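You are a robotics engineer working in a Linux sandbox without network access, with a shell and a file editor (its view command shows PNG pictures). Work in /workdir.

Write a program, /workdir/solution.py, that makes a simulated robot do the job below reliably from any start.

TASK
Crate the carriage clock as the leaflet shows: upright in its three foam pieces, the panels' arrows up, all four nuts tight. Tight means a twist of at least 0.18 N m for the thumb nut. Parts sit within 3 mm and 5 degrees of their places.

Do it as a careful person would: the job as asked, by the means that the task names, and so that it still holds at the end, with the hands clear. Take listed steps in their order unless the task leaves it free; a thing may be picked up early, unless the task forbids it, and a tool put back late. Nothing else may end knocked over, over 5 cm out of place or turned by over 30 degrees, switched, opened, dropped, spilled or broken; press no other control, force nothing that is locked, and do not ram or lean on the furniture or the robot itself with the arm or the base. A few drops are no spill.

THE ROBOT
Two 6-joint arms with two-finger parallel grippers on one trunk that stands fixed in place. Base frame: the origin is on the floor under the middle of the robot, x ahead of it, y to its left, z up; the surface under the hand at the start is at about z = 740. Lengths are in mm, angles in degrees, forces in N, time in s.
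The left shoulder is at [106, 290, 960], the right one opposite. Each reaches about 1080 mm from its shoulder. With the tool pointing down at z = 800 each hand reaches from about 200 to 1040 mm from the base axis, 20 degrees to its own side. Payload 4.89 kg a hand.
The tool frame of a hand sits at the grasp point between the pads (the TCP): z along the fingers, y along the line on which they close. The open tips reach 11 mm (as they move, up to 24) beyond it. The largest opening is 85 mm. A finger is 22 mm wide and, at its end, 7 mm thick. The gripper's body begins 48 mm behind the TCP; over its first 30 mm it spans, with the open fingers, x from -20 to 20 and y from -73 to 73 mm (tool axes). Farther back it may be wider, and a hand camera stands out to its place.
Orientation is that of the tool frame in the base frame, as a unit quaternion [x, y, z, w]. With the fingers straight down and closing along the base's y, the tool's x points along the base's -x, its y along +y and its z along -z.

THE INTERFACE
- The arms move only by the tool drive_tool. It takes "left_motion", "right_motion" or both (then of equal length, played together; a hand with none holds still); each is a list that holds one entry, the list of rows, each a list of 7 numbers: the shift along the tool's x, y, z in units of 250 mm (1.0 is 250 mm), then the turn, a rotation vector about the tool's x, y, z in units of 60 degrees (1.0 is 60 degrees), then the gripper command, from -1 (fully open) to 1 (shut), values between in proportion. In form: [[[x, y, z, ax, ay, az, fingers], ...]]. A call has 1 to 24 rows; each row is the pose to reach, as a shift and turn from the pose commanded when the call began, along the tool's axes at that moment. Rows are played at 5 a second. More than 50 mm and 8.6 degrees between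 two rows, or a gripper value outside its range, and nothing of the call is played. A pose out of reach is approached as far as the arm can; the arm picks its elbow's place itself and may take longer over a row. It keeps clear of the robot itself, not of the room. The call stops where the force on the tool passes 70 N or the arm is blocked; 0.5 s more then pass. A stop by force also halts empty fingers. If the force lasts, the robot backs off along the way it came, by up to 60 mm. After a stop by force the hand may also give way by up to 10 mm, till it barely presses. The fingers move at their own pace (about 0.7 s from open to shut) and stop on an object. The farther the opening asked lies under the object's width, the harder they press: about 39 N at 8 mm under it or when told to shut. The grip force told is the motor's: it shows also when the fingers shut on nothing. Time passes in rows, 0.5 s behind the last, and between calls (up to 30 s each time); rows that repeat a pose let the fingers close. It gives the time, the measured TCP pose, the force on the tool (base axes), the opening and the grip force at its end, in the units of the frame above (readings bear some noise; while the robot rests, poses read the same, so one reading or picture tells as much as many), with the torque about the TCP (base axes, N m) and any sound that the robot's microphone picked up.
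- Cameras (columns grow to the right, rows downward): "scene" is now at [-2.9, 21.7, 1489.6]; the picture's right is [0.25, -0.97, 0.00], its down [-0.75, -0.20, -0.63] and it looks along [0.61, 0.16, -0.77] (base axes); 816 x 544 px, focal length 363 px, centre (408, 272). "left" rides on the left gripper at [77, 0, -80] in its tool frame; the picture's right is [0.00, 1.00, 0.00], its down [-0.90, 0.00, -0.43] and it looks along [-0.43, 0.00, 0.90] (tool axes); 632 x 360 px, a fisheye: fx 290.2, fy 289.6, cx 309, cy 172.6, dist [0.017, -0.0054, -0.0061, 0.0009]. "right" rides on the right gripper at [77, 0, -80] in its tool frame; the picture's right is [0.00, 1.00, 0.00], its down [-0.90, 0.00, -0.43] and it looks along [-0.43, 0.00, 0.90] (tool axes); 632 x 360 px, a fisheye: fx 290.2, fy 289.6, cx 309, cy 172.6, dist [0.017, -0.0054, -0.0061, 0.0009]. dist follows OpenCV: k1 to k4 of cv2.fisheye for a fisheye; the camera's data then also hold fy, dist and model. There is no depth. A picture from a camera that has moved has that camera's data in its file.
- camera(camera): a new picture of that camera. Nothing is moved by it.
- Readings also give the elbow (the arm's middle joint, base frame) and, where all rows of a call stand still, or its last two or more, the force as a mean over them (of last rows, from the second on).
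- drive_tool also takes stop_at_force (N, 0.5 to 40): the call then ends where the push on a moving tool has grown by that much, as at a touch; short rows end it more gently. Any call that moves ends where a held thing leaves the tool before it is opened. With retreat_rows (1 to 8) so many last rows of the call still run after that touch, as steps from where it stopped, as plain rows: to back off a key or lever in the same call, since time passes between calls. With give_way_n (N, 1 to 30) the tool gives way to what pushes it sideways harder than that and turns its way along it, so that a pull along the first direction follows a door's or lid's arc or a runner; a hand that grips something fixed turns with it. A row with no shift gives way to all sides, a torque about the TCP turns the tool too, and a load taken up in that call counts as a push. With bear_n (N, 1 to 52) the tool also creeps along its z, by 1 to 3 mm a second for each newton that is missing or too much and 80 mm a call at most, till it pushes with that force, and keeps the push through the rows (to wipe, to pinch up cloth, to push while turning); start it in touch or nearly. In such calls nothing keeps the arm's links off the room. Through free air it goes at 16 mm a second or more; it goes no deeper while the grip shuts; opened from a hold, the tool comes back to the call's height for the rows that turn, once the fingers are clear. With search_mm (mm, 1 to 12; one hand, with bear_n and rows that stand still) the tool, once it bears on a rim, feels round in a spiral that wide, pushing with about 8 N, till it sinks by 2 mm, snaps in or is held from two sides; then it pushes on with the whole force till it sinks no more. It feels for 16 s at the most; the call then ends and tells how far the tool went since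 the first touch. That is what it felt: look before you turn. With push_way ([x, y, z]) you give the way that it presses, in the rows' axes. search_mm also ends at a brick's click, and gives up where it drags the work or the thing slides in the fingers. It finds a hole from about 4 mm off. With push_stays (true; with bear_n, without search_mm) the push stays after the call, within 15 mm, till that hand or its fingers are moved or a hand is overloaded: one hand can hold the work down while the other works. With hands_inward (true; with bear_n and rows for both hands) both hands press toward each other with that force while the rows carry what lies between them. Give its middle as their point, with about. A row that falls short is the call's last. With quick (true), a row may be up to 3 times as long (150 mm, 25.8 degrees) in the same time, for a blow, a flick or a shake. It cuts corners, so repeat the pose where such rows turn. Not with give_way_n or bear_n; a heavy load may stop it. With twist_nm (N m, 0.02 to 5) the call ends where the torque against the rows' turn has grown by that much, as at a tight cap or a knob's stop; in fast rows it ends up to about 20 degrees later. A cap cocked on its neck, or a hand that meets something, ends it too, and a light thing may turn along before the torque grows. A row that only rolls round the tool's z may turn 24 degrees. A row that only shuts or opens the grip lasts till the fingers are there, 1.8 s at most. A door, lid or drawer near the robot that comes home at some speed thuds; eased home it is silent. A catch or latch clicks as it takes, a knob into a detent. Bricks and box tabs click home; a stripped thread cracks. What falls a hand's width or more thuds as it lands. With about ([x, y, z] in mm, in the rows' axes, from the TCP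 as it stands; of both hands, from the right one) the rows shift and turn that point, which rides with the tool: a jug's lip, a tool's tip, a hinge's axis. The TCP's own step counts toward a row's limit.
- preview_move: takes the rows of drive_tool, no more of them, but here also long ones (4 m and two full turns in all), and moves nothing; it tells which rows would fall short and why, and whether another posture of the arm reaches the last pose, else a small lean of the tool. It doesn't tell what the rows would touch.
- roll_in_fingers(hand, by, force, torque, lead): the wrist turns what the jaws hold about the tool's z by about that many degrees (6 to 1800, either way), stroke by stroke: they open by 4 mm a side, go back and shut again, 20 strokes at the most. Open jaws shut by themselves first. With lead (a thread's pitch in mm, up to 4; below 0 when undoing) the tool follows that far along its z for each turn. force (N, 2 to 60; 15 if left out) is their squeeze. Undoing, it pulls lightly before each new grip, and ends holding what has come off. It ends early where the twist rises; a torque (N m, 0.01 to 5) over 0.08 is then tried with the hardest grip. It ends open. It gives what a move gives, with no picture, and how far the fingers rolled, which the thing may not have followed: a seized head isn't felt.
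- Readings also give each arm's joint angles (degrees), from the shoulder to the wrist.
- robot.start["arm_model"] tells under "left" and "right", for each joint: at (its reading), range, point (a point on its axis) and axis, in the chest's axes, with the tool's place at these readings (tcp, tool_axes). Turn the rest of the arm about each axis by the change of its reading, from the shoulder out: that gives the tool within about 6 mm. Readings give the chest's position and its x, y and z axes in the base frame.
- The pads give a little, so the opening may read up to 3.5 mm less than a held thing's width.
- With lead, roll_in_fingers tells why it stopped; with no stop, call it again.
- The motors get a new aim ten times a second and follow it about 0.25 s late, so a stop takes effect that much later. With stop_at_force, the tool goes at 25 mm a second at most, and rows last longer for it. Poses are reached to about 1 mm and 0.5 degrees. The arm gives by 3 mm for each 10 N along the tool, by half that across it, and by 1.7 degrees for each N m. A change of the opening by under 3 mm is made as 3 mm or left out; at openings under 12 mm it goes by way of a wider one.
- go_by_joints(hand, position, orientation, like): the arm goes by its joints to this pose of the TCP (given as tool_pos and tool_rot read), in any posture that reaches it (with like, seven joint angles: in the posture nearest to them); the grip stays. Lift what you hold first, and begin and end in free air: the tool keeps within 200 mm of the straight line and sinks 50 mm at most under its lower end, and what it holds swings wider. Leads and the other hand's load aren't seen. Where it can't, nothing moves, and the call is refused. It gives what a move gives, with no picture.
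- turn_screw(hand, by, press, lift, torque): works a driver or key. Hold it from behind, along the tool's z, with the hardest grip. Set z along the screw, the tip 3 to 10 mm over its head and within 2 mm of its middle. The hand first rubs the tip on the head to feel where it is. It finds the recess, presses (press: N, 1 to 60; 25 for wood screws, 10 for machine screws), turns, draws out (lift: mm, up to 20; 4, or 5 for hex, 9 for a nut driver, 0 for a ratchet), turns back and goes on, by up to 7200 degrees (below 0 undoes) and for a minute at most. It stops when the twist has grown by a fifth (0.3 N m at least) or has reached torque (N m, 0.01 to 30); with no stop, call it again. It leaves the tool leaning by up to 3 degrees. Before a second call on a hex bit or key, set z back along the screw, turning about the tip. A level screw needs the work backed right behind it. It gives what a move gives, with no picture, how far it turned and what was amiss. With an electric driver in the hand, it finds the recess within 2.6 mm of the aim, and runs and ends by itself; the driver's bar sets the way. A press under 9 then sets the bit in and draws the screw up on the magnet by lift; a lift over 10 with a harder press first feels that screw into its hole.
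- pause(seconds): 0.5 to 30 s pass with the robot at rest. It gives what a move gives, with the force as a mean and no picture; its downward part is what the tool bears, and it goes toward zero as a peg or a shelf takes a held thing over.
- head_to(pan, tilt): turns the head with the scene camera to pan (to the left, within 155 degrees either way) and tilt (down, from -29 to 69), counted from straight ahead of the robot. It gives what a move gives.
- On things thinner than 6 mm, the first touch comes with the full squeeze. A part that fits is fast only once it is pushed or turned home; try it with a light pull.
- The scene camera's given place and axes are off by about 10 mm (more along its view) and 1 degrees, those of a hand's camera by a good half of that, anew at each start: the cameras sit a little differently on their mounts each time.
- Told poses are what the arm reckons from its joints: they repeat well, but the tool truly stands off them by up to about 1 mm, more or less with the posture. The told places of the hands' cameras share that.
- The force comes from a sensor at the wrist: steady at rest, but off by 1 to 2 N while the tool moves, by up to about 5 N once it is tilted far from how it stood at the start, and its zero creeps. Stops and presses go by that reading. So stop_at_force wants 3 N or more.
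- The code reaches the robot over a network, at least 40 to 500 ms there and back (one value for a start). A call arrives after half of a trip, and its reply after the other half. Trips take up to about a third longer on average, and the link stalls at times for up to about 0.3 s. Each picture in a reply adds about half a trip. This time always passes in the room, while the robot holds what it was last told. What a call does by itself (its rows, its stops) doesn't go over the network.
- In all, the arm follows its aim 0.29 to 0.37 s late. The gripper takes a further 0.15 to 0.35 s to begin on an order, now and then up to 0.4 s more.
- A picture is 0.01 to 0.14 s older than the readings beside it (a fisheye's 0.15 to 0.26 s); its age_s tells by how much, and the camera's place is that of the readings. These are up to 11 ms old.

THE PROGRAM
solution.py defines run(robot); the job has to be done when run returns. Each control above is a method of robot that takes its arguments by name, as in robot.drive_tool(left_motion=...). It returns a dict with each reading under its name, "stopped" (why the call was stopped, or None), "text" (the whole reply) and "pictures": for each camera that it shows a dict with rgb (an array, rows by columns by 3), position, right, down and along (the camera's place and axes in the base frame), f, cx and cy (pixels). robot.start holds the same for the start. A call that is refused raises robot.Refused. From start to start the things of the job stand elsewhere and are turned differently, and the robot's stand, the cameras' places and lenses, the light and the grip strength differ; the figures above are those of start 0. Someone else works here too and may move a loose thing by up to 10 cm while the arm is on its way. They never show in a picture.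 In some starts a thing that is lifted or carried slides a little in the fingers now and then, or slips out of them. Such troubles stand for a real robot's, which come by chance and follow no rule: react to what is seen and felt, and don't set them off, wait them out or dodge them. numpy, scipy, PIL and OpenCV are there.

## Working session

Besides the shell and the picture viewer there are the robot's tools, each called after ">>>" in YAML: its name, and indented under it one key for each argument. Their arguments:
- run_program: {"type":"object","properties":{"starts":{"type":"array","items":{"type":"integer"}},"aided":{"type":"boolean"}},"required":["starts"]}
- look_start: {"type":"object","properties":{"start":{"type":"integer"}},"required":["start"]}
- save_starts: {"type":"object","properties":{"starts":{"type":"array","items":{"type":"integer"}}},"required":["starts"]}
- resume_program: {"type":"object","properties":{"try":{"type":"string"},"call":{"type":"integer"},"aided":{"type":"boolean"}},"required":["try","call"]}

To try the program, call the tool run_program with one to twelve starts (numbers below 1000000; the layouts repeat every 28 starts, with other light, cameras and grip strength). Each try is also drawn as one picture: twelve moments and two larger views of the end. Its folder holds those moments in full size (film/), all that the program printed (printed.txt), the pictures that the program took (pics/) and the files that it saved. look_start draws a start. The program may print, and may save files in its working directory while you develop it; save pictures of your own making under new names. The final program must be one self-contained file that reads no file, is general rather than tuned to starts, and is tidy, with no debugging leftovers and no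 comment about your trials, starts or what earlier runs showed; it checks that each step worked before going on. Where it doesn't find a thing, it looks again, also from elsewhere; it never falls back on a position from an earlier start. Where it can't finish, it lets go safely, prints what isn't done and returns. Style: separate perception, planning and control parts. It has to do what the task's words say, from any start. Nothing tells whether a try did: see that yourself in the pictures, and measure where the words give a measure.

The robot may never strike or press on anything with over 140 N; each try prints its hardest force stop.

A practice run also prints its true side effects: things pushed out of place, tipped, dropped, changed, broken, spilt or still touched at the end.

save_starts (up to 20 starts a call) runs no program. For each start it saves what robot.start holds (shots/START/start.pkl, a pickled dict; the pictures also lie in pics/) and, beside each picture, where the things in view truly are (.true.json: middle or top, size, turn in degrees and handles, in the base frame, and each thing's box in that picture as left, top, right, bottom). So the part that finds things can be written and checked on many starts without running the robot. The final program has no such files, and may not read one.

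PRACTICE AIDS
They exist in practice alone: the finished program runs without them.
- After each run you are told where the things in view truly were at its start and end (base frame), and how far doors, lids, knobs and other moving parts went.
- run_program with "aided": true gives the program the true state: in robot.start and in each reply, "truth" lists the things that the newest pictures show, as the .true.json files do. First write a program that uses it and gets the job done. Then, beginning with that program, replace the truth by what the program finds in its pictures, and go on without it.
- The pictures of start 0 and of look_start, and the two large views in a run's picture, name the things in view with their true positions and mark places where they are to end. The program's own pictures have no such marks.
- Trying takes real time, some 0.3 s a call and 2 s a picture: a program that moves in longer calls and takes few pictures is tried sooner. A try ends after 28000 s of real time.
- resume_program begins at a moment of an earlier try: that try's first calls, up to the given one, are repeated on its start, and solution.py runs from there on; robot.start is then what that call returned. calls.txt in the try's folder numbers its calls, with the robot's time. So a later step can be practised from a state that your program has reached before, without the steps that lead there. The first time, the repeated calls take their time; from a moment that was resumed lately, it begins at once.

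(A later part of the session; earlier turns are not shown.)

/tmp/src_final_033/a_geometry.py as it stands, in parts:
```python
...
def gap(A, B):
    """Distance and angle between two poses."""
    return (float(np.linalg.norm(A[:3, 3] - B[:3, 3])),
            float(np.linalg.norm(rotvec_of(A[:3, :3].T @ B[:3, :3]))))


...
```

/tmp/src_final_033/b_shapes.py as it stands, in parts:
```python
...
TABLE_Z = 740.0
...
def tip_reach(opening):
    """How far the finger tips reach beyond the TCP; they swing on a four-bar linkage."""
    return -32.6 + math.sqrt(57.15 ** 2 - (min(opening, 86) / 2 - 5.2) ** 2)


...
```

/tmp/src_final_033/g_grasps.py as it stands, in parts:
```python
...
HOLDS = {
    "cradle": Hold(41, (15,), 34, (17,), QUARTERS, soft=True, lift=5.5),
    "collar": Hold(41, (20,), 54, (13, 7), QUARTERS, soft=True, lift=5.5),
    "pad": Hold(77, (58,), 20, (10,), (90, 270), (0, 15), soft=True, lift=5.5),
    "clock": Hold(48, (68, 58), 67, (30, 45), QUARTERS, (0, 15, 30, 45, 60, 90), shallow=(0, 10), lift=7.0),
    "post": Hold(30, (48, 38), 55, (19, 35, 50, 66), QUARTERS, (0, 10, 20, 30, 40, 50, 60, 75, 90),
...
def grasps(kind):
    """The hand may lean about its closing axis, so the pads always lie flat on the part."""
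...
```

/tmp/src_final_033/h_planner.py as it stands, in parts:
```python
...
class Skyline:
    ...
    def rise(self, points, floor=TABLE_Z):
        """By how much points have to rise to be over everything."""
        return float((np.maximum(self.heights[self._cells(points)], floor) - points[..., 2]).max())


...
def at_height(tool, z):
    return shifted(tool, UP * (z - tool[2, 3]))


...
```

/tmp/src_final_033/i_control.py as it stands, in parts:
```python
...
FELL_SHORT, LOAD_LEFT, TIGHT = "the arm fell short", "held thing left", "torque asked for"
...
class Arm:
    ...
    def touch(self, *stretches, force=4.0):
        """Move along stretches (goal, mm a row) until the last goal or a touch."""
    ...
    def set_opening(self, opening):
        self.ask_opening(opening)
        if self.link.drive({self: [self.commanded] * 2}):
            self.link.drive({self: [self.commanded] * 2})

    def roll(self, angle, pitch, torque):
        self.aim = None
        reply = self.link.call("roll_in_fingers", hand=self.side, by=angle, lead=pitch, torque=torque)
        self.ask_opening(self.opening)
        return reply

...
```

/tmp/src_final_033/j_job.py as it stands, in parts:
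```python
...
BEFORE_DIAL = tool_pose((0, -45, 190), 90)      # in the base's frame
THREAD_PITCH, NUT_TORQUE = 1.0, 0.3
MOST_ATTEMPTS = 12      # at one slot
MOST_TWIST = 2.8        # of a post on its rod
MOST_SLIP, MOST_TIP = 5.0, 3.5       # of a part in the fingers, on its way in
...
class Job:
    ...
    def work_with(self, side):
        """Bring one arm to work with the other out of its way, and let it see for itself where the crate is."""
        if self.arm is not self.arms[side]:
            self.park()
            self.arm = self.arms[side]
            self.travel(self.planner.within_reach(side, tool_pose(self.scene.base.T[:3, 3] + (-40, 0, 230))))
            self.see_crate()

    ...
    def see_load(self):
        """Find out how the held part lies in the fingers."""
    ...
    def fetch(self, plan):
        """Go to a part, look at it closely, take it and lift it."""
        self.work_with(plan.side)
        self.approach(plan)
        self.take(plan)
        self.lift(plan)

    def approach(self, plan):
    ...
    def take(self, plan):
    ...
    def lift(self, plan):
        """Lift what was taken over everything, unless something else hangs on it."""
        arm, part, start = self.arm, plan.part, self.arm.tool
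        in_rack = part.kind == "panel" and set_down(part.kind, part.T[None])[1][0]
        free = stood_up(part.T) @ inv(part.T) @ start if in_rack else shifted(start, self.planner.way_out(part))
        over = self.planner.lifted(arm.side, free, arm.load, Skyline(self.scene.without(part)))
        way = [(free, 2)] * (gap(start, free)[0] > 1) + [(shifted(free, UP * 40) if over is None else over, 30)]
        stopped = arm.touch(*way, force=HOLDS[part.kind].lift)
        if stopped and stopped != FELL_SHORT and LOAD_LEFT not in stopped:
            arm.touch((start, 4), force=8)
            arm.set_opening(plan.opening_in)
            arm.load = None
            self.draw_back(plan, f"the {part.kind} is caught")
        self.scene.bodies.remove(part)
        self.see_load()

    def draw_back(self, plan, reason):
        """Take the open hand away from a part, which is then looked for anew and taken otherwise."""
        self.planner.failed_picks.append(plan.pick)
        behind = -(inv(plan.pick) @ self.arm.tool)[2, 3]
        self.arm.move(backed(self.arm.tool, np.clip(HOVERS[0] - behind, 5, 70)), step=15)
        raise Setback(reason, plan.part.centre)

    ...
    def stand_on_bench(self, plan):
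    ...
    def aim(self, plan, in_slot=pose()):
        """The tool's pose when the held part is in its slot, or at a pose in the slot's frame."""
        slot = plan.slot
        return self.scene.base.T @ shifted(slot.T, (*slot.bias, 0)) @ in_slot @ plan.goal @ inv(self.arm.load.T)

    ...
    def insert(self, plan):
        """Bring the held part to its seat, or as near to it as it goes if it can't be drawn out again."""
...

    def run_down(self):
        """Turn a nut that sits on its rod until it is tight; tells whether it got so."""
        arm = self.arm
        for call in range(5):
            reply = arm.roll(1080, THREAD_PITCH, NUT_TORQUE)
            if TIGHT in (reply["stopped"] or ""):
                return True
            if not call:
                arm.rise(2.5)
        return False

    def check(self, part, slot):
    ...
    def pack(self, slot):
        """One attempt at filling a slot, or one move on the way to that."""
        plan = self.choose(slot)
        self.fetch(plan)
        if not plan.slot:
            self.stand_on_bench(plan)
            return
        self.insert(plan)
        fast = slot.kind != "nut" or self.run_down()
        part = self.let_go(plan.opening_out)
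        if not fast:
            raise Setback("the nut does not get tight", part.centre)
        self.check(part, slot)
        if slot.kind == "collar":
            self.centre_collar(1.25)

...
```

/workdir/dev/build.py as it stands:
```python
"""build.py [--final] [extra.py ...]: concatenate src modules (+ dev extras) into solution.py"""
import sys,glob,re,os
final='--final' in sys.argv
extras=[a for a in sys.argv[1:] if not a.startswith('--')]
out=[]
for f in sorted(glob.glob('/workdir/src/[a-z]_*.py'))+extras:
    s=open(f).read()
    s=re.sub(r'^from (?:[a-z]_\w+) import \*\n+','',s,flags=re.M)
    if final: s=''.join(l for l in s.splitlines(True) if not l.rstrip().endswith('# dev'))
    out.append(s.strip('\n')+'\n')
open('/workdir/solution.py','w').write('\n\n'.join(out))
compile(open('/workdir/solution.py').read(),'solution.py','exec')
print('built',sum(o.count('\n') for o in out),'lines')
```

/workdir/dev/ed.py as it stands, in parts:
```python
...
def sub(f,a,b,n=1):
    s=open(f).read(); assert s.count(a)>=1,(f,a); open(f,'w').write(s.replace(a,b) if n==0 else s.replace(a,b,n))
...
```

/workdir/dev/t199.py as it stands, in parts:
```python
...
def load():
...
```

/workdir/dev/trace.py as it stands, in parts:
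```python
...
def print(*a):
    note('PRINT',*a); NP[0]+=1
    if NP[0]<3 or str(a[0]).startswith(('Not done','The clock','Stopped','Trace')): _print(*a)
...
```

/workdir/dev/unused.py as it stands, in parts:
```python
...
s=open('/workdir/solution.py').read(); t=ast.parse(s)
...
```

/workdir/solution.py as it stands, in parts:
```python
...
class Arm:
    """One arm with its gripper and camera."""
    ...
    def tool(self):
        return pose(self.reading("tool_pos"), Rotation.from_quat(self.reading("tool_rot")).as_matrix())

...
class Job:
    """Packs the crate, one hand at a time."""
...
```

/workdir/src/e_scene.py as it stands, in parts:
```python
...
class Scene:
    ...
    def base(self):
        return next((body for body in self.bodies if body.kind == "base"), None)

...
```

```bash
cd /workdir; cat > /tmp/e1.py <<'E'
import sys; sys.path.insert(0,'dev')
from ed import *
sub(J,'''THREAD_PITCH, NUT_TORQUE = 1.0, 0.3
''','''THREAD_PITCH, NUT_TORQUE = 1.0, 0.3
TIPS_OVER_BAR = 7.0     # while a nut is turned
''')
sub(J,'''        """Go to a part, look at it closely, take it and lift it."""
        self.work_with(plan.side)
        self.approach(plan)
        self.take(plan)
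        self.lift(plan)
''','''        """Go to a part, look at it closely, take it and lift it; tells whether it came free."""
        self.work_with(plan.side)
        self.approach(plan)
        self.take(plan)
        return self.lift(plan)
''')
sub(J,'''        """Lift what was taken over everything, unless something else hangs on it."""
''','''        """Lift what was taken over everything, unless it is caught; a nut on its thread stays there, in the hand."""
''')
sub(J,'''        if stopped and stopped != FELL_SHORT and LOAD_LEFT not in stopped:
            arm.touch((start, 4), force=8)
            arm.set_opening(plan.opening_in)
            arm.load = None
            self.draw_back(plan, f"the {part.kind} is caught")
        self.scene.bodies.remove(part)
        self.see_load()
''','''        caught = stopped and stopped != FELL_SHORT and LOAD_LEFT not in stopped
        if caught:
            arm.touch((start, 4), force=8)
            if not (part.kind == "nut" and plan.slot and gap(start, self.aim(plan))[0] < 10):
                arm.set_opening(plan.opening_in)
                arm.load = None
                self.draw_back(plan, f"the {part.kind} is caught")
        self.scene.bodies.remove(part)
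        if not caught:
            self.see_load()
        return not caught
''')
sub(J,'''    def run_down(self):
        """Turn a nut that sits on its rod until it is tight; tells whether it got so."""
        arm = self.arm
        for call in range(5):
            reply = arm.roll(1080, THREAD_PITCH, NUT_TORQUE)
            if TIGHT in (reply["stopped"] or ""):
                return True
            if not call:
                arm.rise(2.5)
        return False
''','''    def run_down(self, slot):
        """Turn a nut that sits on its rod until it is tight, with the fingers kept at its rim; tells if it got so."""
        arm, width = self.arm, HOLDS["nut"].width
        level = (self.scene.base.T @ slot.T)[2, 3] + TIPS_OVER_BAR + tip_reach(width)
        for _ in range(5):
            stopped = arm.roll(1080, THREAD_PITCH, NUT_TORQUE)["stopped"] or ""
            if arm.opening < width - 5:
                return False
            if TIGHT in stopped:
                return True
            arm.touch((at_height(arm.tool, level), 4))
        return False
''')
sub(J,'''        self.fetch(plan)
        if not plan.slot:
            self.stand_on_bench(plan)
            return
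        self.insert(plan)
        fast = slot.kind != "nut" or self.run_down()
''','''        free = self.fetch(plan)
        if not plan.slot:
            self.stand_on_bench(plan)
            return
        if free:
            self.insert(plan)
        fast = slot.kind != "nut" or self.run_down(slot)
''')
E
dev/py /tmp/e1.py; cat > /tmp/t.py <<'E'
import sys; sys.path.insert(0,'src')
from j_job import *
print(tip_reach(27), TABLE_Z, [ (g.T[2,3]+894).round(1) for g in grasps("nut") if g.lean==0][::24])
print(894+TIPS_OVER_BAR+tip_reach(27))
E
dev/py /tmp/t.py; grep -n "def gap" -A6 src/a_geometry.py; grep -h "^ *#[0-9]* roll_" runs/*/log.txt | grep -o " w [0-9.]*" | sort -k2 -n | sed -n '1p;$p'; ls dev; cat dev/x_drops2.py | head -60; cat dev/mk
```

```text
23.944075728585396 740.0 [np.float64(920.4), np.float64(923.9)]
924.9440757285854
105:def gap(A, B):
106-    """Distance and angle between two poses."""
107-    return (float(np.linalg.norm(A[:3, 3] - B[:3, 3])),
108-            float(np.linalg.norm(rotvec_of(A[:3, :3].T @ B[:3, :3]))))
109-
110-
111-def blend(A, B, share):
 w 38.4
 w 41.2
build.py
collect.py
dv.py
ed.py
ex.py
exp1.py
exp2.py
head.py
lg
meas.py
mk
mont.py
near.py
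posts.py
py
scenes
sets.py
show.py
state199.pkl
t199.py
tall.py
tappr.py
tarrows.py
tclock.py
tfinal.py
tfind.py
tflip.py
tgroove.py
thidden.py
tload.py
tlying.py
tmiss.py
touches.py
tplan.py
trace.py
trank.py
tscene.py
tspot.py
tundo.py
unused.py
vfind.py
vs.py
x_collar.py
x_drop.py
x_drops2.py
x_probe.py
x_spread.py
# practice only: let parts fall, and see whether they are found and taken again
import re as _re
_m=_re.search(r'start(\d+)',os.getcwd()); START=int(_m.group(1)) if _m else 0
_rnd=np.random.default_rng(START); DROP=[]
_lift=Job.lift
def lift(self,plan):
    if not DROP or not plan.slot: return _lift(self,plan)
    arm=self.arm; h=DROP.pop(); touch=arm.touch; z0=arm.tool[2,3]
    def dropping(*way,**k):
        del arm.touch
        top=way[-1][0]; r=touch(*way[:-1],(at_height(top,min(z0+h,top[2,3])),30),**k)
        if r: return r
        hold=HOLDS[plan.part.kind]; note('PRINT injected drop',plan.part.kind,'%.0f'%(arm.tool[2,3]-z0))
        arm.set_opening(hold.openings[0] if hold.soft else hold.width+8); self.link.drive({arm:[arm.commanded]*3}); arm.set_opening(hold.width if hold.soft else 0)
        return None
    arm.touch=dropping
    return _lift(self,plan)
Job.lift=lift
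def xrun(self):
    sc=self.scene; sc.begin(self.survey()); self.search_bench("base"); self.search_bench("post",rounds=1)
    for kind in KINDS:
        slot=next(s for s in self.slots if s.kind==kind); DROP[:]=[_rnd.uniform(35,125)]; others=[]; result='FAILED'
        for attempt in range(6):
            on_pack(self,slot)
            try:
                parts=[b for b in sc.loose(kind) if all(np.linalg.norm(b.centre-c)>8 for c in others)]
                if not parts:
                    if attempt>2: result='NOT FOUND'; break
                    self.search_bench(kind,rounds=1); continue
                plan=self.planner.next_move(parts,slot,self.side)
                if not plan:
                    result='NO PLAN %s'%[(np.int_(b.centre).tolist(),round(tilt_of(b.T)),round(getattr(b,'worth',0),2)) for b in parts]; break
                if DROP: others=[b.centre for b in sc.loose(kind) if b is not plan.part]
                self.fetch(plan)
                if not plan.slot: self.stand_on_bench(plan); continue
                result='ok (tilt %.0f)'%tilt_of(plan.part.T); self.put_back(); break
            except Setback as setback:
                note('PRINT',kind,setback); self.recover(setback,kind)
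        note('PRINT RESULT',kind,attempt,result)
    self.slots=[]
Job.run=xrun
#!/bin/bash
# mk [STOP] [RESUME state file] [extra.py]: traced dev build
cd /workdir; echo "STOP=${1:-99}; RESUME='${2}'" > /tmp/cfg.py; dev/py dev/build.py /tmp/cfg.py dev/trace.py $3
```

```bash
cd /workdir; cat > dev/x_thread.py <<'E'
# practice only: one nut on a bare rod; the fingers lose it once
_roll=Arm.roll; CALLS=[]
def roll(self,angle,pitch,torque):
    CALLS.append(1); n=len(CALLS); z=self.tool[2,3]
    if n==2: self.rise(22)
    r=dict(_roll(self,900 if n==1 else 150,pitch,torque))
    print('roll',n,'z before',z,'after',self.tool[2,3],'opening',self.opening,r['stopped'])
    if n>=4: r['stopped']=TIGHT
    return r
Arm.roll=roll
_init=Job.__init__
def init(self,robot):
    _init(self,robot); self.slots=[s for s in self.slots if s.kind=='nut'][2:3]
Job.__init__=init
_lift=Job.lift
def lift(self,plan):
    r=_lift(self,plan); print('lift ->',r,'slot',bool(plan.slot)); return r
Job.lift=lift
MOST_ATTEMPTS=4
E
dev/py dev/build.py --final; python3 dev/unused.py; cp solution.py /tmp/solution_final_035.py; rm -rf /tmp/src_final_035; cp -r src /tmp/src_final_035; diff /tmp/solution_final_033.py solution.py; cat dev/x_thread.py >> solution.py
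```

```text
built 2648 lines
unused ['_', '__post_init__']
undefined []
long []
['                print(f"{slot.kind}: {setback}")', '        print(f"Stopped: {trouble}.")', '    print("Not done: " + ", ".join(slot.kind for slot in job.to_do) if job.to_do else "The clock is crated.")']
2193a2194
> TIPS_OVER_BAR = 7.0     # while a nut is turned
2352c2353
<         """Go to a part, look at it closely, take it and lift it."""
---
>         """Go to a part, look at it closely, take it and lift it; tells whether it came free."""
2356c2357
<         self.lift(plan)
---
>         return self.lift(plan)
2389c2390
<         """Lift what was taken over everything, unless something else hangs on it."""
---
>         """Lift what was taken over everything, unless it is caught; a nut on its thread stays there, in the hand."""
2396c2397,2398
<         if stopped and stopped != FELL_SHORT and LOAD_LEFT not in stopped:
---
>         caught = stopped and stopped != FELL_SHORT and LOAD_LEFT not in stopped
>         if caught:
2398,2400c2400,2403
<             arm.set_opening(plan.opening_in)
<             arm.load = None
<             self.draw_back(plan, f"the {part.kind} is caught")
---
>             if not (part.kind == "nut" and plan.slot and gap(start, self.aim(plan))[0] < 10):
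>                 arm.set_opening(plan.opening_in)
>                 arm.load = None
>                 self.draw_back(plan, f"the {part.kind} is caught")
2402c2405,2407
<         self.see_load()
---
>         if not caught:
>             self.see_load()
>         return not caught
2544,2549c2549,2557
<     def run_down(self):
<         """Turn a nut that sits on its rod until it is tight; tells whether it got so."""
<         arm = self.arm
<         for call in range(5):
<             reply = arm.roll(1080, THREAD_PITCH, NUT_TORQUE)
<             if TIGHT in (reply["stopped"] or ""):
---
>     def run_down(self, slot):
>         """Turn a nut that sits on its rod until it is tight, with the fingers kept at its rim; tells if it got so."""
>         arm, width = self.arm, HOLDS["nut"].width
>         level = (self.scene.base.T @ slot.T)[2, 3] + TIPS_OVER_BAR + tip_reach(width)
>         for _ in range(5):
>             stopped = arm.roll(1080, THREAD_PITCH, NUT_TORQUE)["stopped"] or ""
>             if arm.opening < width - 5:
>                 return False
>             if TIGHT in stopped:
2551,2552c2559
<             if not call:
<                 arm.rise(2.5)
---
>             arm.touch((at_height(arm.tool, level), 4))
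2588c2595
<         self.fetch(plan)
---
>         free = self.fetch(plan)
2592,2593c2599,2601
<         self.insert(plan)
<         fast = slot.kind != "nut" or self.run_down()
---
>         if free:
>             self.insert(plan)
>         fast = slot.kind != "nut" or self.run_down(slot)
```

>>> run_program:
  starts: [1]
  aided: true

```text
start 1: the program ran to its end; ended at 304 s after 110 calls; force stops 0; side effects: none; picture: runs/035_start1/film.png
truly, at the start (base frame, mm): crate base middle [575.0, 95.0, 826.0], turned -90.0 degrees; foam cradle middle [467.0, 321.0, 757.0], turned -6.0 degrees; foam collar middle [722.0, 471.0, 767.0], turned -30.0 degrees; foam pad middle [481.0, 488.0, 750.0], turned -106.0 degrees; carriage clock middle [621.0, 296.0, 778.0], turned -7.0 degrees; corner post middle [438.0, -110.0, 803.0], turned -83.0 degrees; side panel middle [425.0, -299.0, 800.0], turned -89.0 degrees; corner post middle [447.0, -177.0, 803.0], turned 7.0 degrees; side panel middle [465.0, -298.0, 800.0], turned -89.0 degrees; corner post middle [526.0, -147.0, 803.0], turned -9.0 degrees; side panel middle [505.0, -297.0, 800.0], turned -89.0 degrees; corner post middle [510.0, -30.0, 776.0], turned 1.0 degrees; side panel middle [545.0, -296.0, 800.0], turned -89.0 degrees; crate top middle [696.0, -283.0, 750.0], turned -86.0 degrees; clamp bar middle [580.0, -90.0, 746.0], turned -90.0 degrees; clamp bar middle [638.0, -90.0, 746.0], turned -90.0 degrees
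truly, at the end (base frame, mm): crate base middle [572.0, 96.0, 826.0], turned -92.0 degrees; foam cradle middle [467.0, 321.0, 757.0], turned -6.0 degrees; foam collar middle [722.0, 471.0, 767.0], turned -30.0 degrees; foam pad middle [481.0, 488.0, 750.0], turned -106.0 degrees; carriage clock middle [621.0, 296.0, 778.0], turned -7.0 degrees; corner post middle [438.0, -114.0, 803.0], turned -85.0 degrees; side panel middle [425.0, -299.0, 800.0], turned -89.0 degrees; corner post middle [444.0, -182.0, 803.0], turned 5.0 degrees; side panel middle [465.0, -298.0, 800.0], turned -89.0 degrees; corner post middle [525.0, -155.0, 803.0], turned -11.0 degrees; side panel middle [505.0, -297.0, 800.0], turned -89.0 degrees; corner post middle [581.0, -460.0, 795.0], turned -90.0 degrees; side panel middle [545.0, -296.0, 800.0], turned -89.0 degrees; crate top middle [696.0, -283.0, 750.0], turned -86.0 degrees; clamp bar middle [580.0, -90.0, 746.0], turned -90.0 degrees; clamp bar middle [638.0, -90.0, 746.0], turned -90.0 degrees
lift -> True slot False
lift -> True slot True
roll 1 z before 925.3 after 923.0 opening 40.3 None
roll 2 z before 924.1 after 946.4 opening 0.0 the jaws are shut, and hold nothing
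nut: the nut does not get tight
lift -> False slot True
roll 3 z before 921.3 after 920.9 opening 40.3 None
roll 4 z before 925.0 after 925.1 opening 40.7 None
The clock is crated.
```

```bash
cd /workdir; cp /tmp/solution_final_035.py solution.py; tail -12 solution.py; ls runs | sed 's/.*start//' | sort -n | uniq | tr '\n' ' '
```

```text
                elif at_crate and kind == "post":
                    self.centre_collar(0.8)


def run(robot):
    job = Job(robot)
    try:
        job.run()
    except Exception as trouble:
        print(f"Stopped: {trouble}.")
    job.finish()
    print("Not done: " + ", ".join(slot.kind for slot in job.to_do) if job.to_do else "The clock is crated.")
0 1 2 3 4 5 6 7 8 9 10 11 12 13 14 15 16 17 18 19 20 21 22 23 24 25 26 27 28 29 30 31 32 34 35 36 56 57 58 59 60 61 63 64 65 66 67 69 70 71 72 74 75 76 77 79 81 82 83 85 86 87 90 91 92 94 96 101 106 107 108 111 113 115 118 119 120 122 124 129 134 135 136 139 140 143 144 145 149 153 168 172 173 177 181 182 197 198 199 202 206 207 211 212 215 216 217 221 227 228 231 233 236 238 
```

>>> run_program:
  starts: [224,229,232,237,241,242]

```text
start 224: the program ran to its end; ended at 1975 s after 592 calls; force stops 0; side effects: none; picture: runs/036_start224/film.png
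truly, at the start (base frame, mm): crate base middle [577.0, 220.0, 826.0], turned -92.0 degrees; foam cradle middle [486.0, 394.0, 757.0], turned -82.0 degrees; foam collar middle [750.0, 567.0, 767.0], turned 26.0 degrees; foam pad middle [468.0, 590.0, 750.0], turned -173.0 degrees; carriage clock middle [607.0, 412.0, 778.0], turned 23.0 degrees; corner post middle [495.0, -124.0, 769.0], turned 8.0 degrees; side panel middle [424.0, -211.0, 800.0], turned -98.0 degrees; corner post middle [405.0, -45.0, 795.0], turned 71.0 degrees; side panel middle [463.0, -217.0, 800.0], turned -98.0 degrees; corner post middle [411.0, 76.0, 795.0], turned -179.0 degrees; side panel middle [505.0, -238.0, 800.0], turned -98.0 degrees; corner post middle [404.0, 125.0, 795.0], turned 47.0 degrees; side panel middle [543.0, -229.0, 800.0], turned -98.0 degrees; crate top middle [763.0, -153.0, 750.0], turned 86.0 degrees; clamp bar middle [589.0, -14.0, 746.0], turned -87.0 degrees; clamp bar middle [641.0, -5.0, 746.0], turned -90.0 degrees
truly, at the end (base frame, mm): crate base middle [573.0, 220.0, 826.0], turned -93.0 degrees; corner post middle [502.0, 156.0, 821.0], turned 84.0 degrees; side panel middle [569.0, 152.0, 820.0], turned 177.0 degrees; corner post middle [637.0, 148.0, 821.0], turned 86.0 degrees; side panel middle [506.0, 223.0, 820.0], turned -92.0 degrees; corner post middle [508.0, 291.0, 821.0], turned -92.0 degrees; crate top middle [572.0, 220.0, 886.0], turned -93.0 degrees; clamp bar middle [641.0, 216.0, 888.0], turned 87.0 degrees; clamp bar middle [506.0, 222.0, 888.0], turned -93.0 degrees; thumb nut middle [501.0, 155.0, 901.0], turned 142.0 degrees; thumb nut middle [637.0, 148.0, 901.0], turned 127.0 degrees; thumb nut middle [508.0, 291.0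, 901.0], turned 107.0 degrees; thumb nut middle [644.0, 284.0, 901.0], turned 178.0 degrees; label middle [534.0, -625.0, 815.0], turned -90.0 degrees; label feeder middle [571.0, -625.0, 777.0], turned -90.0 degrees; yellow lead middle [519.0, 734.0, 742.0]
The clock is crated.

start 229: the program ran to its end; ended at 2229 s after 677 calls; force stops 0; side effects: none; picture: runs/036_start229/film.png
truly, at the start (base frame, mm): crate base middle [575.0, 195.0, 826.0], turned -90.0 degrees; foam cradle middle [509.0, 374.0, 757.0], turned 107.0 degrees; foam collar middle [730.0, 551.0, 767.0], turned -88.0 degrees; foam pad middle [538.0, 553.0, 750.0], turned 7.0 degrees; carriage clock middle [634.0, 370.0, 778.0], turned 168.0 degrees; corner post middle [441.0, 13.0, 803.0], turned -96.0 degrees; side panel middle [433.0, -194.0, 800.0], turned -92.0 degrees; corner post middle [475.0, 72.0, 795.0], turned -39.0 degrees; side panel middle [473.0, -195.0, 800.0], turned -92.0 degrees; corner post middle [634.0, -189.0, 795.0], turned 123.0 degrees; side panel middle [513.0, -197.0, 800.0], turned -92.0 degrees; corner post middle [518.0, -19.0, 803.0], turned -88.0 degrees; side panel middle [553.0, -198.0, 800.0], turned -92.0 degrees; crate top middle [773.0, -147.0, 750.0], turned -102.0 degrees; clamp bar middle [591.0, -14.0, 746.0], turned -87.0 degrees; clamp bar middle [638.0, 10.0, 746.0], turned -90.0 degrees
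truly, at the end (base frame, mm): crate base middle [573.0, 197.0, 826.0], turned -92.0 degrees; corner post middle [638.0, 126.0, 821.0], turned 89.0 degrees; corner post middle [502.0, 132.0, 821.0], turned -2.0 degrees; side panel middle [505.0, 200.0, 820.0], turned -92.0 degrees; corner post middle [507.0, 268.0, 821.0], turned -92.0 degrees; side panel middle [570.0, 129.0, 820.0], turned 178.0 degrees; crate top middle [572.0, 198.0, 886.0], turned -92.0 degrees; clamp bar middle [642.0, 195.0, 888.0], turned -92.0 degrees; clamp bar middle [505.0, 199.0, 888.0], turned -92.0 degrees; thumb nut middle [507.0, 268.0, 901.0], turned -40.0 degrees; thumb nut middle [502.0, 132.0, 901.0], turned 46.0 degrees; thumb nut middle [638.0, 127.0, 901.0], turned -27.0 degrees; thumb nut middle [643.0, 263.0, 901.0], turned 145.0 degrees; label middle [534.0, -625.0, 815.0], turned -90.0 degrees; label feeder middle [571.0, -625.0, 777.0], turned -90.0 degrees; yellow lead middle [519.0, 734.0, 742.0]
pad: the pad did not go in
pad: the pad did not go in
The clock is crated.

start 232: the program ran to its end; ended at 1092 s after 421 calls; force stops 0; side effects: none; picture: runs/036_start232/film.png
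truly, at the start (base frame, mm): crate base middle [567.0, 6.0, 826.0], turned -87.0 degrees; foam cradle middle [498.0, 221.0, 757.0], turned 122.0 degrees; foam collar middle [673.0, 319.0, 767.0], turned -176.0 degrees; foam pad middle [500.0, 410.0, 750.0], turned 79.0 degrees; carriage clock middle [691.0, 430.0, 778.0], turned 81.0 degrees; corner post middle [619.0, -142.0, 764.0], turned 112.0 degrees; side panel middle [438.0, -387.0, 800.0], turned -109.0 degrees; corner post middle [399.0, -275.0, 795.0], turned -177.0 degrees; side panel middle [476.0, -400.0, 800.0], turned -109.0 degrees; corner post middle [466.0, -262.0, 803.0], turned -94.0 degrees; side panel middle [513.0, -412.0, 800.0], turned -109.0 degrees; corner post middle [586.0, -324.0, 755.0], turned 46.0 degrees; side panel middle [551.0, -425.0, 800.0], turned -109.0 degrees; crate top middle [773.0, -361.0, 750.0], turned -104.0 degrees; clamp bar middle [592.0, -185.0, 746.0], turned -86.0 degrees; clamp bar middle [639.0, -241.0, 746.0], turned -90.0 degrees
truly, at the end (base frame, mm): crate base middle [566.0, 6.0, 826.0], turned -86.0 degrees; foam cradle middle [566.0, 5.0, 783.0], turned 93.0 degrees; foam collar middle [567.0, 5.0, 827.0], turned 94.0 degrees; foam pad middle [500.0, 410.0, 750.0], turned 79.0 degrees; carriage clock middle [566.0, 6.0, 816.0], turned -87.0 degrees; corner post middle [495.0, 68.0, 821.0], turned 3.0 degrees; side panel middle [438.0, -387.0, 800.0], turned -109.0 degrees; corner post middle [630.0, 77.0, 821.0], turned -177.0 degrees; side panel middle [476.0, -400.0, 800.0], turned -109.0 degrees; corner post middle [639.0, -58.0, 821.0], turned 94.0 degrees; side panel middle [513.0, -412.0, 800.0], turned -109.0 degrees; corner post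 middle [586.0, -324.0, 755.0], turned 46.0 degrees; side panel middle [551.0, -425.0, 800.0], turned -109.0 degrees; crate top middle [773.0, -361.0, 750.0], turned -104.0 degrees; clamp bar middle [592.0, -185.0, 746.0], turned -86.0 degrees; clamp bar middle [639.0, -241.0, 746.0], turned -90.0 degrees
post: the post lies otherwise than planned
post: the way was blocked
post: the way was blocked
post: the way was blocked
post: the way was blocked
post: the way was blocked
post: the way was blocked
post: the way was blocked
post: the way was blocked
post: the way was blocked
post: the way was blocked
post: the way was blocked
post: the way was blocked
Stopped: the post could not be put in.
Not done: post, panel, panel, panel, panel, pad, top, bar, bar, nut, nut, nut, nut

start 237: the program ran to its end; ended at 1916 s after 537 calls; force stops 0; side effects: none; picture: runs/036_start237/film.png
truly, at the start (base frame, mm): crate base middle [675.0, 145.0, 826.0], turned -90.0 degrees; foam cradle middle [568.0, 329.0, 757.0], turned 112.0 degrees; foam collar middle [863.0, 481.0, 767.0], turned 162.0 degrees; foam pad middle [594.0, 527.0, 750.0], turned -6.0 degrees; carriage clock middle [713.0, 336.0, 778.0], turned 122.0 degrees; corner post middle [557.0, -33.0, 803.0], turned -90.0 degrees; side panel middle [547.0, -226.0, 800.0], turned -93.0 degrees; corner post middle [720.0, -180.0, 795.0], turned -103.0 degrees; side panel middle [587.0, -228.0, 800.0], turned -93.0 degrees; corner post middle [625.0, -102.0, 803.0], turned 90.0 degrees; side panel middle [627.0, -230.0, 800.0], turned -93.0 degrees; corner post middle [625.0, -34.0, 803.0], turned 180.0 degrees; side panel middle [667.0, -231.0, 800.0], turned -93.0 degrees; crate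 top middle [870.0, -200.0, 750.0], turned -165.0 degrees; clamp bar middle [692.0, -49.0, 746.0], turned -86.0 degrees; clamp bar middle [738.0, -40.0, 746.0], turned -90.0 degrees
truly, at the end (base frame, mm): crate base middle [671.0, 143.0, 826.0], turned -93.0 degrees; corner post middle [606.0, 215.0, 821.0], turned -95.0 degrees; side panel middle [601.0, 148.0, 820.0], turned -93.0 degrees; corner post middle [598.0, 78.0, 821.0], turned -3.0 degrees; side panel middle [667.0, 73.0, 820.0], turned 177.0 degrees; corner post middle [735.0, 70.0, 821.0], turned 87.0 degrees; crate top middle [671.0, 142.0, 886.0], turned -94.0 degrees; clamp bar middle [604.0, 147.0, 888.0], turned -93.0 degrees; clamp bar middle [739.0, 139.0, 888.0], turned 87.0 degrees; thumb nut middle [735.0, 71.0, 901.0], turned 159.0 degrees; thumb nut middle [599.0, 79.0, 901.0], turned 108.0 degrees; thumb nut middle [607.0, 215.0, 901.0], turned -17.0 degrees; thumb nut middle [743.0, 207.0, 901.0], turned 120.0 degrees; label middle [634.0, -675.0, 815.0], turned -90.0 degrees; yellow lead middle [619.0, 684.0, 742.0]; white lead middle [619.0, 790.0, 742.0]
The clock is crated.

start 241: the program ran to its end; ended at 2068 s after 567 calls; force stops 0; side effects: none; picture: runs/036_start241/film.png
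truly, at the start (base frame, mm): crate base middle [673.0, 65.0, 826.0], turned -95.0 degrees; foam cradle middle [588.0, 260.0, 757.0], turned -101.0 degrees; foam collar middle [798.0, 464.0, 767.0], turned -177.0 degrees; foam pad middle [607.0, 417.0, 750.0], turned -86.0 degrees; carriage clock middle [712.0, 242.0, 778.0], turned 89.0 degrees; corner post middle [613.0, -74.0, 795.0], turned 12.0 degrees; side panel middle [527.0, -345.0, 800.0], turned -96.0 degrees; corner post middle [555.0, -191.0, 803.0], turned 150.0 degrees; side panel middle [567.0, -349.0, 800.0], turned -96.0 degrees; corner post middle [718.0, -301.0, 795.0], turned 3.0 degrees; side panel middle [607.0, -353.0, 800.0], turned -96.0 degrees; corner post middle [626.0, -171.0, 803.0], turned 15.0 degrees; side panel middle [647.0, -357.0, 800.0], turned -96.0 degrees; crate top middle [864.0, -318.0, 750.0], turned 96.0 degrees; clamp bar middle [688.0, -152.0, 746.0], turned -88.0 degrees; clamp bar middle [737.0, -138.0, 746.0], turned -91.0 degrees
truly, at the end (base frame, mm): crate base middle [670.0, 63.0, 826.0], turned -96.0 degrees; corner post middle [595.0, 2.0, 821.0], turned -8.0 degrees; corner post middle [610.0, 137.0, 821.0], turned -97.0 degrees; side panel middle [603.0, 69.0, 820.0], turned -96.0 degrees; corner post middle [730.0, -13.0, 821.0], turned 84.0 degrees; side panel middle [662.0, -5.0, 820.0], turned 174.0 degrees; crate top middle [671.0, 63.0, 886.0], turned -96.0 degrees; clamp bar middle [603.0, 72.0, 888.0], turned 84.0 degrees; clamp bar middle [738.0, 55.0, 888.0], turned -96.0 degrees; thumb nut middle [746.0, 123.0, 901.0], turned 139.0 degrees; thumb nut middle [611.0, 138.0, 901.0], turned 44.0 degrees; thumb nut middle [595.0, 3.0, 901.0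], turned -12.0 degrees; thumb nut middle [730.0, -12.0, 901.0], turned -50.0 degrees; label middle [634.0, -775.0, 815.0], turned -90.0 degrees; white lead middle [619.0, 690.0, 742.0]; white lead middle [619.0, 796.0, 742.0]
collar: the fingers did not close on the collar
The clock is crated.

start 242: the program ran to its end; ended at 2055 s after 615 calls; force stops 0; side effects: none; picture: runs/036_start242/film.png
truly, at the start (base frame, mm): crate base middle [625.0, 95.0, 826.0], turned -90.0 degrees; foam cradle middle [559.0, 306.0, 757.0], turned -89.0 degrees; foam collar middle [723.0, 390.0, 767.0], turned 5.0 degrees; foam pad middle [558.0, 516.0, 750.0], turned 170.0 degrees; carriage clock middle [679.0, 235.0, 778.0], turned 114.0 degrees; corner post middle [504.0, -87.0, 803.0], turned 19.0 degrees; side panel middle [478.0, -318.0, 800.0], turned -91.0 degrees; corner post middle [831.0, -145.0, 795.0], turned -1.0 degrees; side panel middle [518.0, -319.0, 800.0], turned -91.0 degrees; corner post middle [563.0, -101.0, 803.0], turned 155.0 degrees; side panel middle [558.0, -319.0, 800.0], turned -91.0 degrees; corner post middle [577.0, -39.0, 795.0], turned 97.0 degrees; side panel middle [598.0, -320.0, 800.0], turned -91.0 degrees; crate top middle [764.0, -270.0, 750.0], turned -89.0 degrees; clamp bar middle [641.0, -95.0, 746.0], turned -85.0 degrees; clamp bar middle [688.0, -90.0, 746.0], turned -90.0 degrees
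truly, at the end (base frame, mm): crate base middle [624.0, 97.0, 826.0], turned -91.0 degrees; corner post middle [557.0, 166.0, 821.0], turned -91.0 degrees; side panel middle [555.0, 98.0, 820.0], turned 89.0 degrees; corner post middle [554.0, 30.0, 821.0], turned -4.0 degrees; side panel middle [622.0, 27.0, 820.0], turned 179.0 degrees; corner post middle [690.0, 27.0, 821.0], turned 89.0 degrees; crate top middle [624.0, 96.0, 886.0], turned -91.0 degrees; clamp bar middle [692.0, 95.0, 888.0], turned -92.0 degrees; clamp bar middle [557.0, 98.0, 888.0], turned 89.0 degrees; thumb nut middle [690.0, 27.0, 901.0], turned 111.0 degrees; thumb nut middle [554.0, 31.0, 901.0], turned -8.0 degrees; thumb nut middle [693.0, 163.0, 901.0], turned 52.0 degrees; thumb nut middle [558.0, 166.0, 901.0], turned 86.0 degrees; label middle [584.0, -725.0, 815.0], turned -90.0 degrees; label feeder middle [621.0, -725.0, 777.0], turned -90.0 degrees; white lead middle [569.0, 740.0, 742.0]
clock: the clock does not sit right
The clock is crated.
```

```bash
cd /workdir; ls runs/036_start232/pics/*.png | tail -60 | sed 's/.*\///' | tr '\n' ' '; echo; awk '$1>=180' runs/036_start232/calls.txt | awk '{printf "%s %s %s; ", $1,$2,substr($4,1,5)}' | head -c 6000; python3 - <<'E'
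import json,glob
for f in sorted(glob.glob('runs/036_start232/pics/*.json')):
    n=int(f.split('/')[-1].split('_')[0])
    if 150<=n<=300:
        d=json.load(open(f)); print(f.split('/')[-1][:-5], d['position'], d['along'])
E
```

```text
289_right.png 291_right.png 293_right.png 295_right.png 297_right.png 299_right.png 308_right.png 310_right.png 312_right.png 314_right.png 316_right.png 318_right.png 327_right.png 329_right.png 331_right.png 333_right.png 335_right.png 337_right.png 346_right.png 348_right.png 350_right.png 352_right.png 354_right.png 356_right.png 365_right.png 367_right.png 369_right.png 371_right.png 373_right.png 375_right.png 384_right.png 386_right.png 388_right.png 390_right.png 392_right.png 394_right.png 403_right.png 405_right.png 407_right.png 409_right.png 411_right.png 413_right.png 422_right.png 424_right.png 426_right.png 428_right.png 430_right.png 432_right.png 441_right.png 443_right.png 445_right.png 447_right.png 449_right.png 451_right.png 460_right.png 462_right.png 464_right.png 466_right.png 468_right.png 470_right.png 
180 447.1 camer; 181 449.1 drive; 182 453.1 drive; 183 453.4 camer; 184 456.6 drive; 185 456.9 camer; 186 460.2 drive; 187 461.9 drive; 188 467.8 drive; 189 468.1 camer; 190 473.3 drive; 191 473.6 camer; 192 475.5 drive; 193 475.8 camer; 194 478.2 drive; 195 480.8 drive; 196 485.0 drive; 197 489.2 drive; 198 492.1 drive; 199 493.9 drive; 200 496.2 drive; 201 499.4 drive; 202 499.7 camer; 203 512.9 drive; 204 517.8 drive; 205 518.1 camer; 206 522.5 drive; 207 524.7 drive; 208 526.4 drive; 209 528.3 drive; 210 530.5 drive; 211 534.6 drive; 212 534.9 camer; 213 538.8 drive; 214 539.1 camer; 215 542.2 drive; 216 542.5 camer; 217 545.4 drive; 218 545.7 camer; 219 548.6 drive; 220 548.9 camer; 221 551.8 drive; 222 552.1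 camer; 223 566.6 drive; 224 570.2 drive; 225 572.4 drive; 226 574.6 drive; 227 576.5 drive; 228 578.7 drive; 229 582.8 drive; 230 583.1 camer; 231 587.0 drive; 232 587.4 camer; 233 590.3 drive; 234 590.6 camer; 235 593.5 drive; 236 593.8 camer; 237 596.7 drive; 238 597.0 camer; 239 599.9 drive; 240 600.2 camer; 241 614.7 drive; 242 618.2 drive; 243 620.4 drive; 244 623.0 drive; 245 625.0 drive; 246 627.4 drive; 247 631.5 drive; 248 631.8 camer; 249 635.7 drive; 250 636.0 camer; 251 638.9 drive; 252 639.2 camer; 253 642.1 drive; 254 642.5 camer; 255 645.5 drive; 256 645.8 camer; 257 648.8 drive; 258 649.1 camer; 259 664.5 drive; 260 668.0 drive; 261 670.2 drive; 262 672.8 drive; 263 674.7 drive; 264 677.1 drive; 265 681.3 drive; 266 681.6 camer; 267 685.5 drive; 268 685.8 camer; 269 688.7 drive; 270 689.0 camer; 271 692.0 drive; 272 692.3 camer; 273 695.2 drive; 274 695.5 camer; 275 698.4 drive; 276 698.7 camer; 277 714.1 drive; 278 717.6 drive; 279 719.8 drive; 280 722.3 drive; 281 724.3 drive; 282 726.6 drive; 283 730.8 drive; 284 731.1 camer; 285 735.2 drive; 286 735.5 camer; 287 738.4 drive; 288 738.8 camer; 289 741.6 drive; 290 741.9 camer; 291 744.8 drive; 292 745.1 camer; 293 748.0 drive; 294 748.3 camer; 295 762.6 drive; 296 766.2 drive; 297 768.3 drive; 298 770.9 drive; 299 772.8 drive; 300 775.2 drive; 301 779.3 drive; 302 779.6 camer; 303 783.6 drive; 304 783.9 camer; 305 786.9 drive; 306 787.1 camer; 307 790.0 drive; 308 790.4 camer; 309 793.2 drive; 310 793.6 camer; 311 796.5 drive; 312 796.8 camer; 313 811.5 drive; 314 815.0 drive; 315 817.2 drive; 316 819.8 drive; 317 821.8 drive; 318 824.1 drive; 319 828.2 drive; 320 828.5 camer; 321 832.5 drive; 322 832.8 camer; 323 835.7 drive; 324 836.0 camer; 325 838.9 drive; 326 839.2 camer; 327 842.1 drive; 328 842.4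 camer; 329 845.3 drive; 330 845.6 camer; 331 860.1 drive; 332 863.6 drive; 333 865.7 drive; 334 868.5 drive; 335 870.5 drive; 336 872.9 drive; 337 877.0 drive; 338 877.3 camer; 339 881.2 drive; 340 881.5 camer; 341 884.4 drive; 342 884.7 camer; 343 887.6 drive; 344 887.9 camer; 345 890.8 drive; 346 891.1 camer; 347 894.0 drive; 348 894.3 camer; 349 908.3 drive; 350 911.8 drive; 351 914.0 drive; 352 916.2 drive; 353 918.2 drive; 354 920.3 drive; 355 924.5 drive; 356 924.8 camer; 357 928.7 drive; 358 929.1 camer; 359 932.0 drive; 360 932.3 camer; 361 935.2 drive; 362 935.5 camer; 363 938.4 drive; 364 938.7 camer; 365 941.5 drive; 366 941.8 camer; 367 955.5 drive; 368 959.1 drive; 369 961.3 drive; 370 963.5 drive; 371 965.4 drive; 372 967.6 drive; 373 971.8 drive; 374 972.1 camer; 375 976.0 drive; 376 976.3 camer; 377 979.1 drive; 378 979.5 camer; 379 982.3 drive; 380 982.7 camer; 381 985.5 drive; 382 985.9 camer; 383 988.8 drive; 384 989.1 camer; 385 1003.6 drive; 386 1007.2 drive; 387 1009.3 drive; 388 1011.4 drive; 389 1013.3 drive; 390 1015.5 drive; 391 1019.6 drive; 392 1020.0 camer; 393 1023.9 drive; 394 1024.2 camer; 395 1027.1 drive; 396 1027.5 camer; 397 1030.4 drive; 398 1030.7 camer; 399 1033.6 drive; 400 1033.9 camer; 401 1036.8 drive; 402 1037.1 camer; 403 1051.5 drive; 404 1055.1 drive; 405 1057.2 drive; 406 1059.4 drive; 407 1061.3 drive; 408 1063.5 drive; 409 1067.7 drive; 410 1068.0 camer; 411 1072.0 drive; 412 1072.3 camer; 413 1075.5 drive; 414 1075.7 camer; 415 1078.7 drive; 416 1079.0 camer; 417 1081.9 drive; 418 1082.2 camer; 419 1085.1 drive; 420 1085.4 camer; 421 1092.3 drive; 158_right [554.6, 72.6, 1019.1] [0.4344, 0.016, -0.9006]
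162_right [460.9, -339.7, 1038.9] [0.0282, 0.423, -0.9057]
164_right [462.2, -339.1, 982.6] [0.0224, 0.4314, -0.9019]
168_right [461.7, -338.7, 1058.7] [0.0262, 0.4232, -0.9057]
174_right [635.8, 16.1, 1129.2] [0.0133, -0.4295, -0.903]
176_right [634.8, 17.2, 1117.9] [0.0132, -0.4293, -0.903]
186_right [635.2, 18.1, 1020.7] [0.0192, -0.4289, -0.9032]
192_right [438.4, -223.0, 891.6] [0.7619, 0.3355, -0.554]
194_right [463.1, -210.6, 845.7] [0.7618, 0.3355, -0.5541]
199_right [482.0, -198.9, 933.4] [0.7696, 0.3285, -0.5476]
203_right [460.2, 180.1, 973.4] [-0.4046, -0.0021, -0.9146]
212_left [449.3, 5.1, 1049.7] [0.4307, -0.0045, -0.9025]
214_left [361.4, 178.9, 1030.5] [0.4307, 0.0034, -0.9025]
218_left [436.8, 101.4, 1030.2] [0.0108, 0.43, -0.9028]
220_left [438.0, 101.5, 976.9] [0.0021, 0.4306, -0.9025]
224_left [436.7, 102.6, 1059.2] [0.0018, 0.4309, -0.9024]
227_left [415.0, 65.6, 1128.7] [0.445, 0.0171, -0.8954]
229_left [415.6, 64.2, 1117.1] [0.4393, 0.023, -0.898]
239_left [417.1, 62.6, 1020.3] [0.4361, 0.0229, -0.8996]
242_right [450.2, 3.8, 1052.2] [0.4318, -0.0007, -0.902]
250_right [489.6, -417.8, 1089.0] [0.4298, 0.0003, -0.903]
252_right [554.3, -292.1, 1078.5] [0.0745, -0.4283, -0.9006]
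254_right [507.1, -311.3, 1098.5] [0.3319, -0.2763, -0.902]
256_right [489.3, -418.6, 1048.3] [0.4338, 0.0028, -0.901]
258_right [507.0, -524.2, 1098.9] [0.3325, 0.2739, -0.9025]
260_right [553.6, -543.3, 1078.9] [0.0726, 0.4218, -0.9038]
269_right [490.0, -418.2, 1089.0] [0.4286, 0.0031, -0.9035]
271_right [553.2, -292.6, 1078.5] [0.076, -0.4256, -0.9017]
273_right [507.6, -310.4, 1098.9] [0.3274, -0.2772, -0.9033]
275_right [490.0, -417.1, 1049.0] [0.4298, -0.0033, -0.903]
278_right [507.6, -524.5, 1098.4] [0.3332, 0.2747, -0.902]
280_right [553.4, -541.7, 1079.0] [0.0771, 0.4233, -0.9027]
289_right [488.9, -416.4, 1088.8] [0.4352, -0.0037, -0.9003]
291_right [552.7, -291.9, 1078.3] [0.075, -0.4263, -0.9015]
293_right [507.6, -310.4, 1098.9] [0.3317, -0.2728, -0.9031]
295_right [490.4, -417.2, 1048.6] [0.427, 0.0071, -0.9043]
297_right [507.3, -524.1, 1099.2] [0.3343, 0.2719, -0.9024]
299_right [553.3, -541.6, 1079.1] [0.0749, 0.4201, -0.9044]
```

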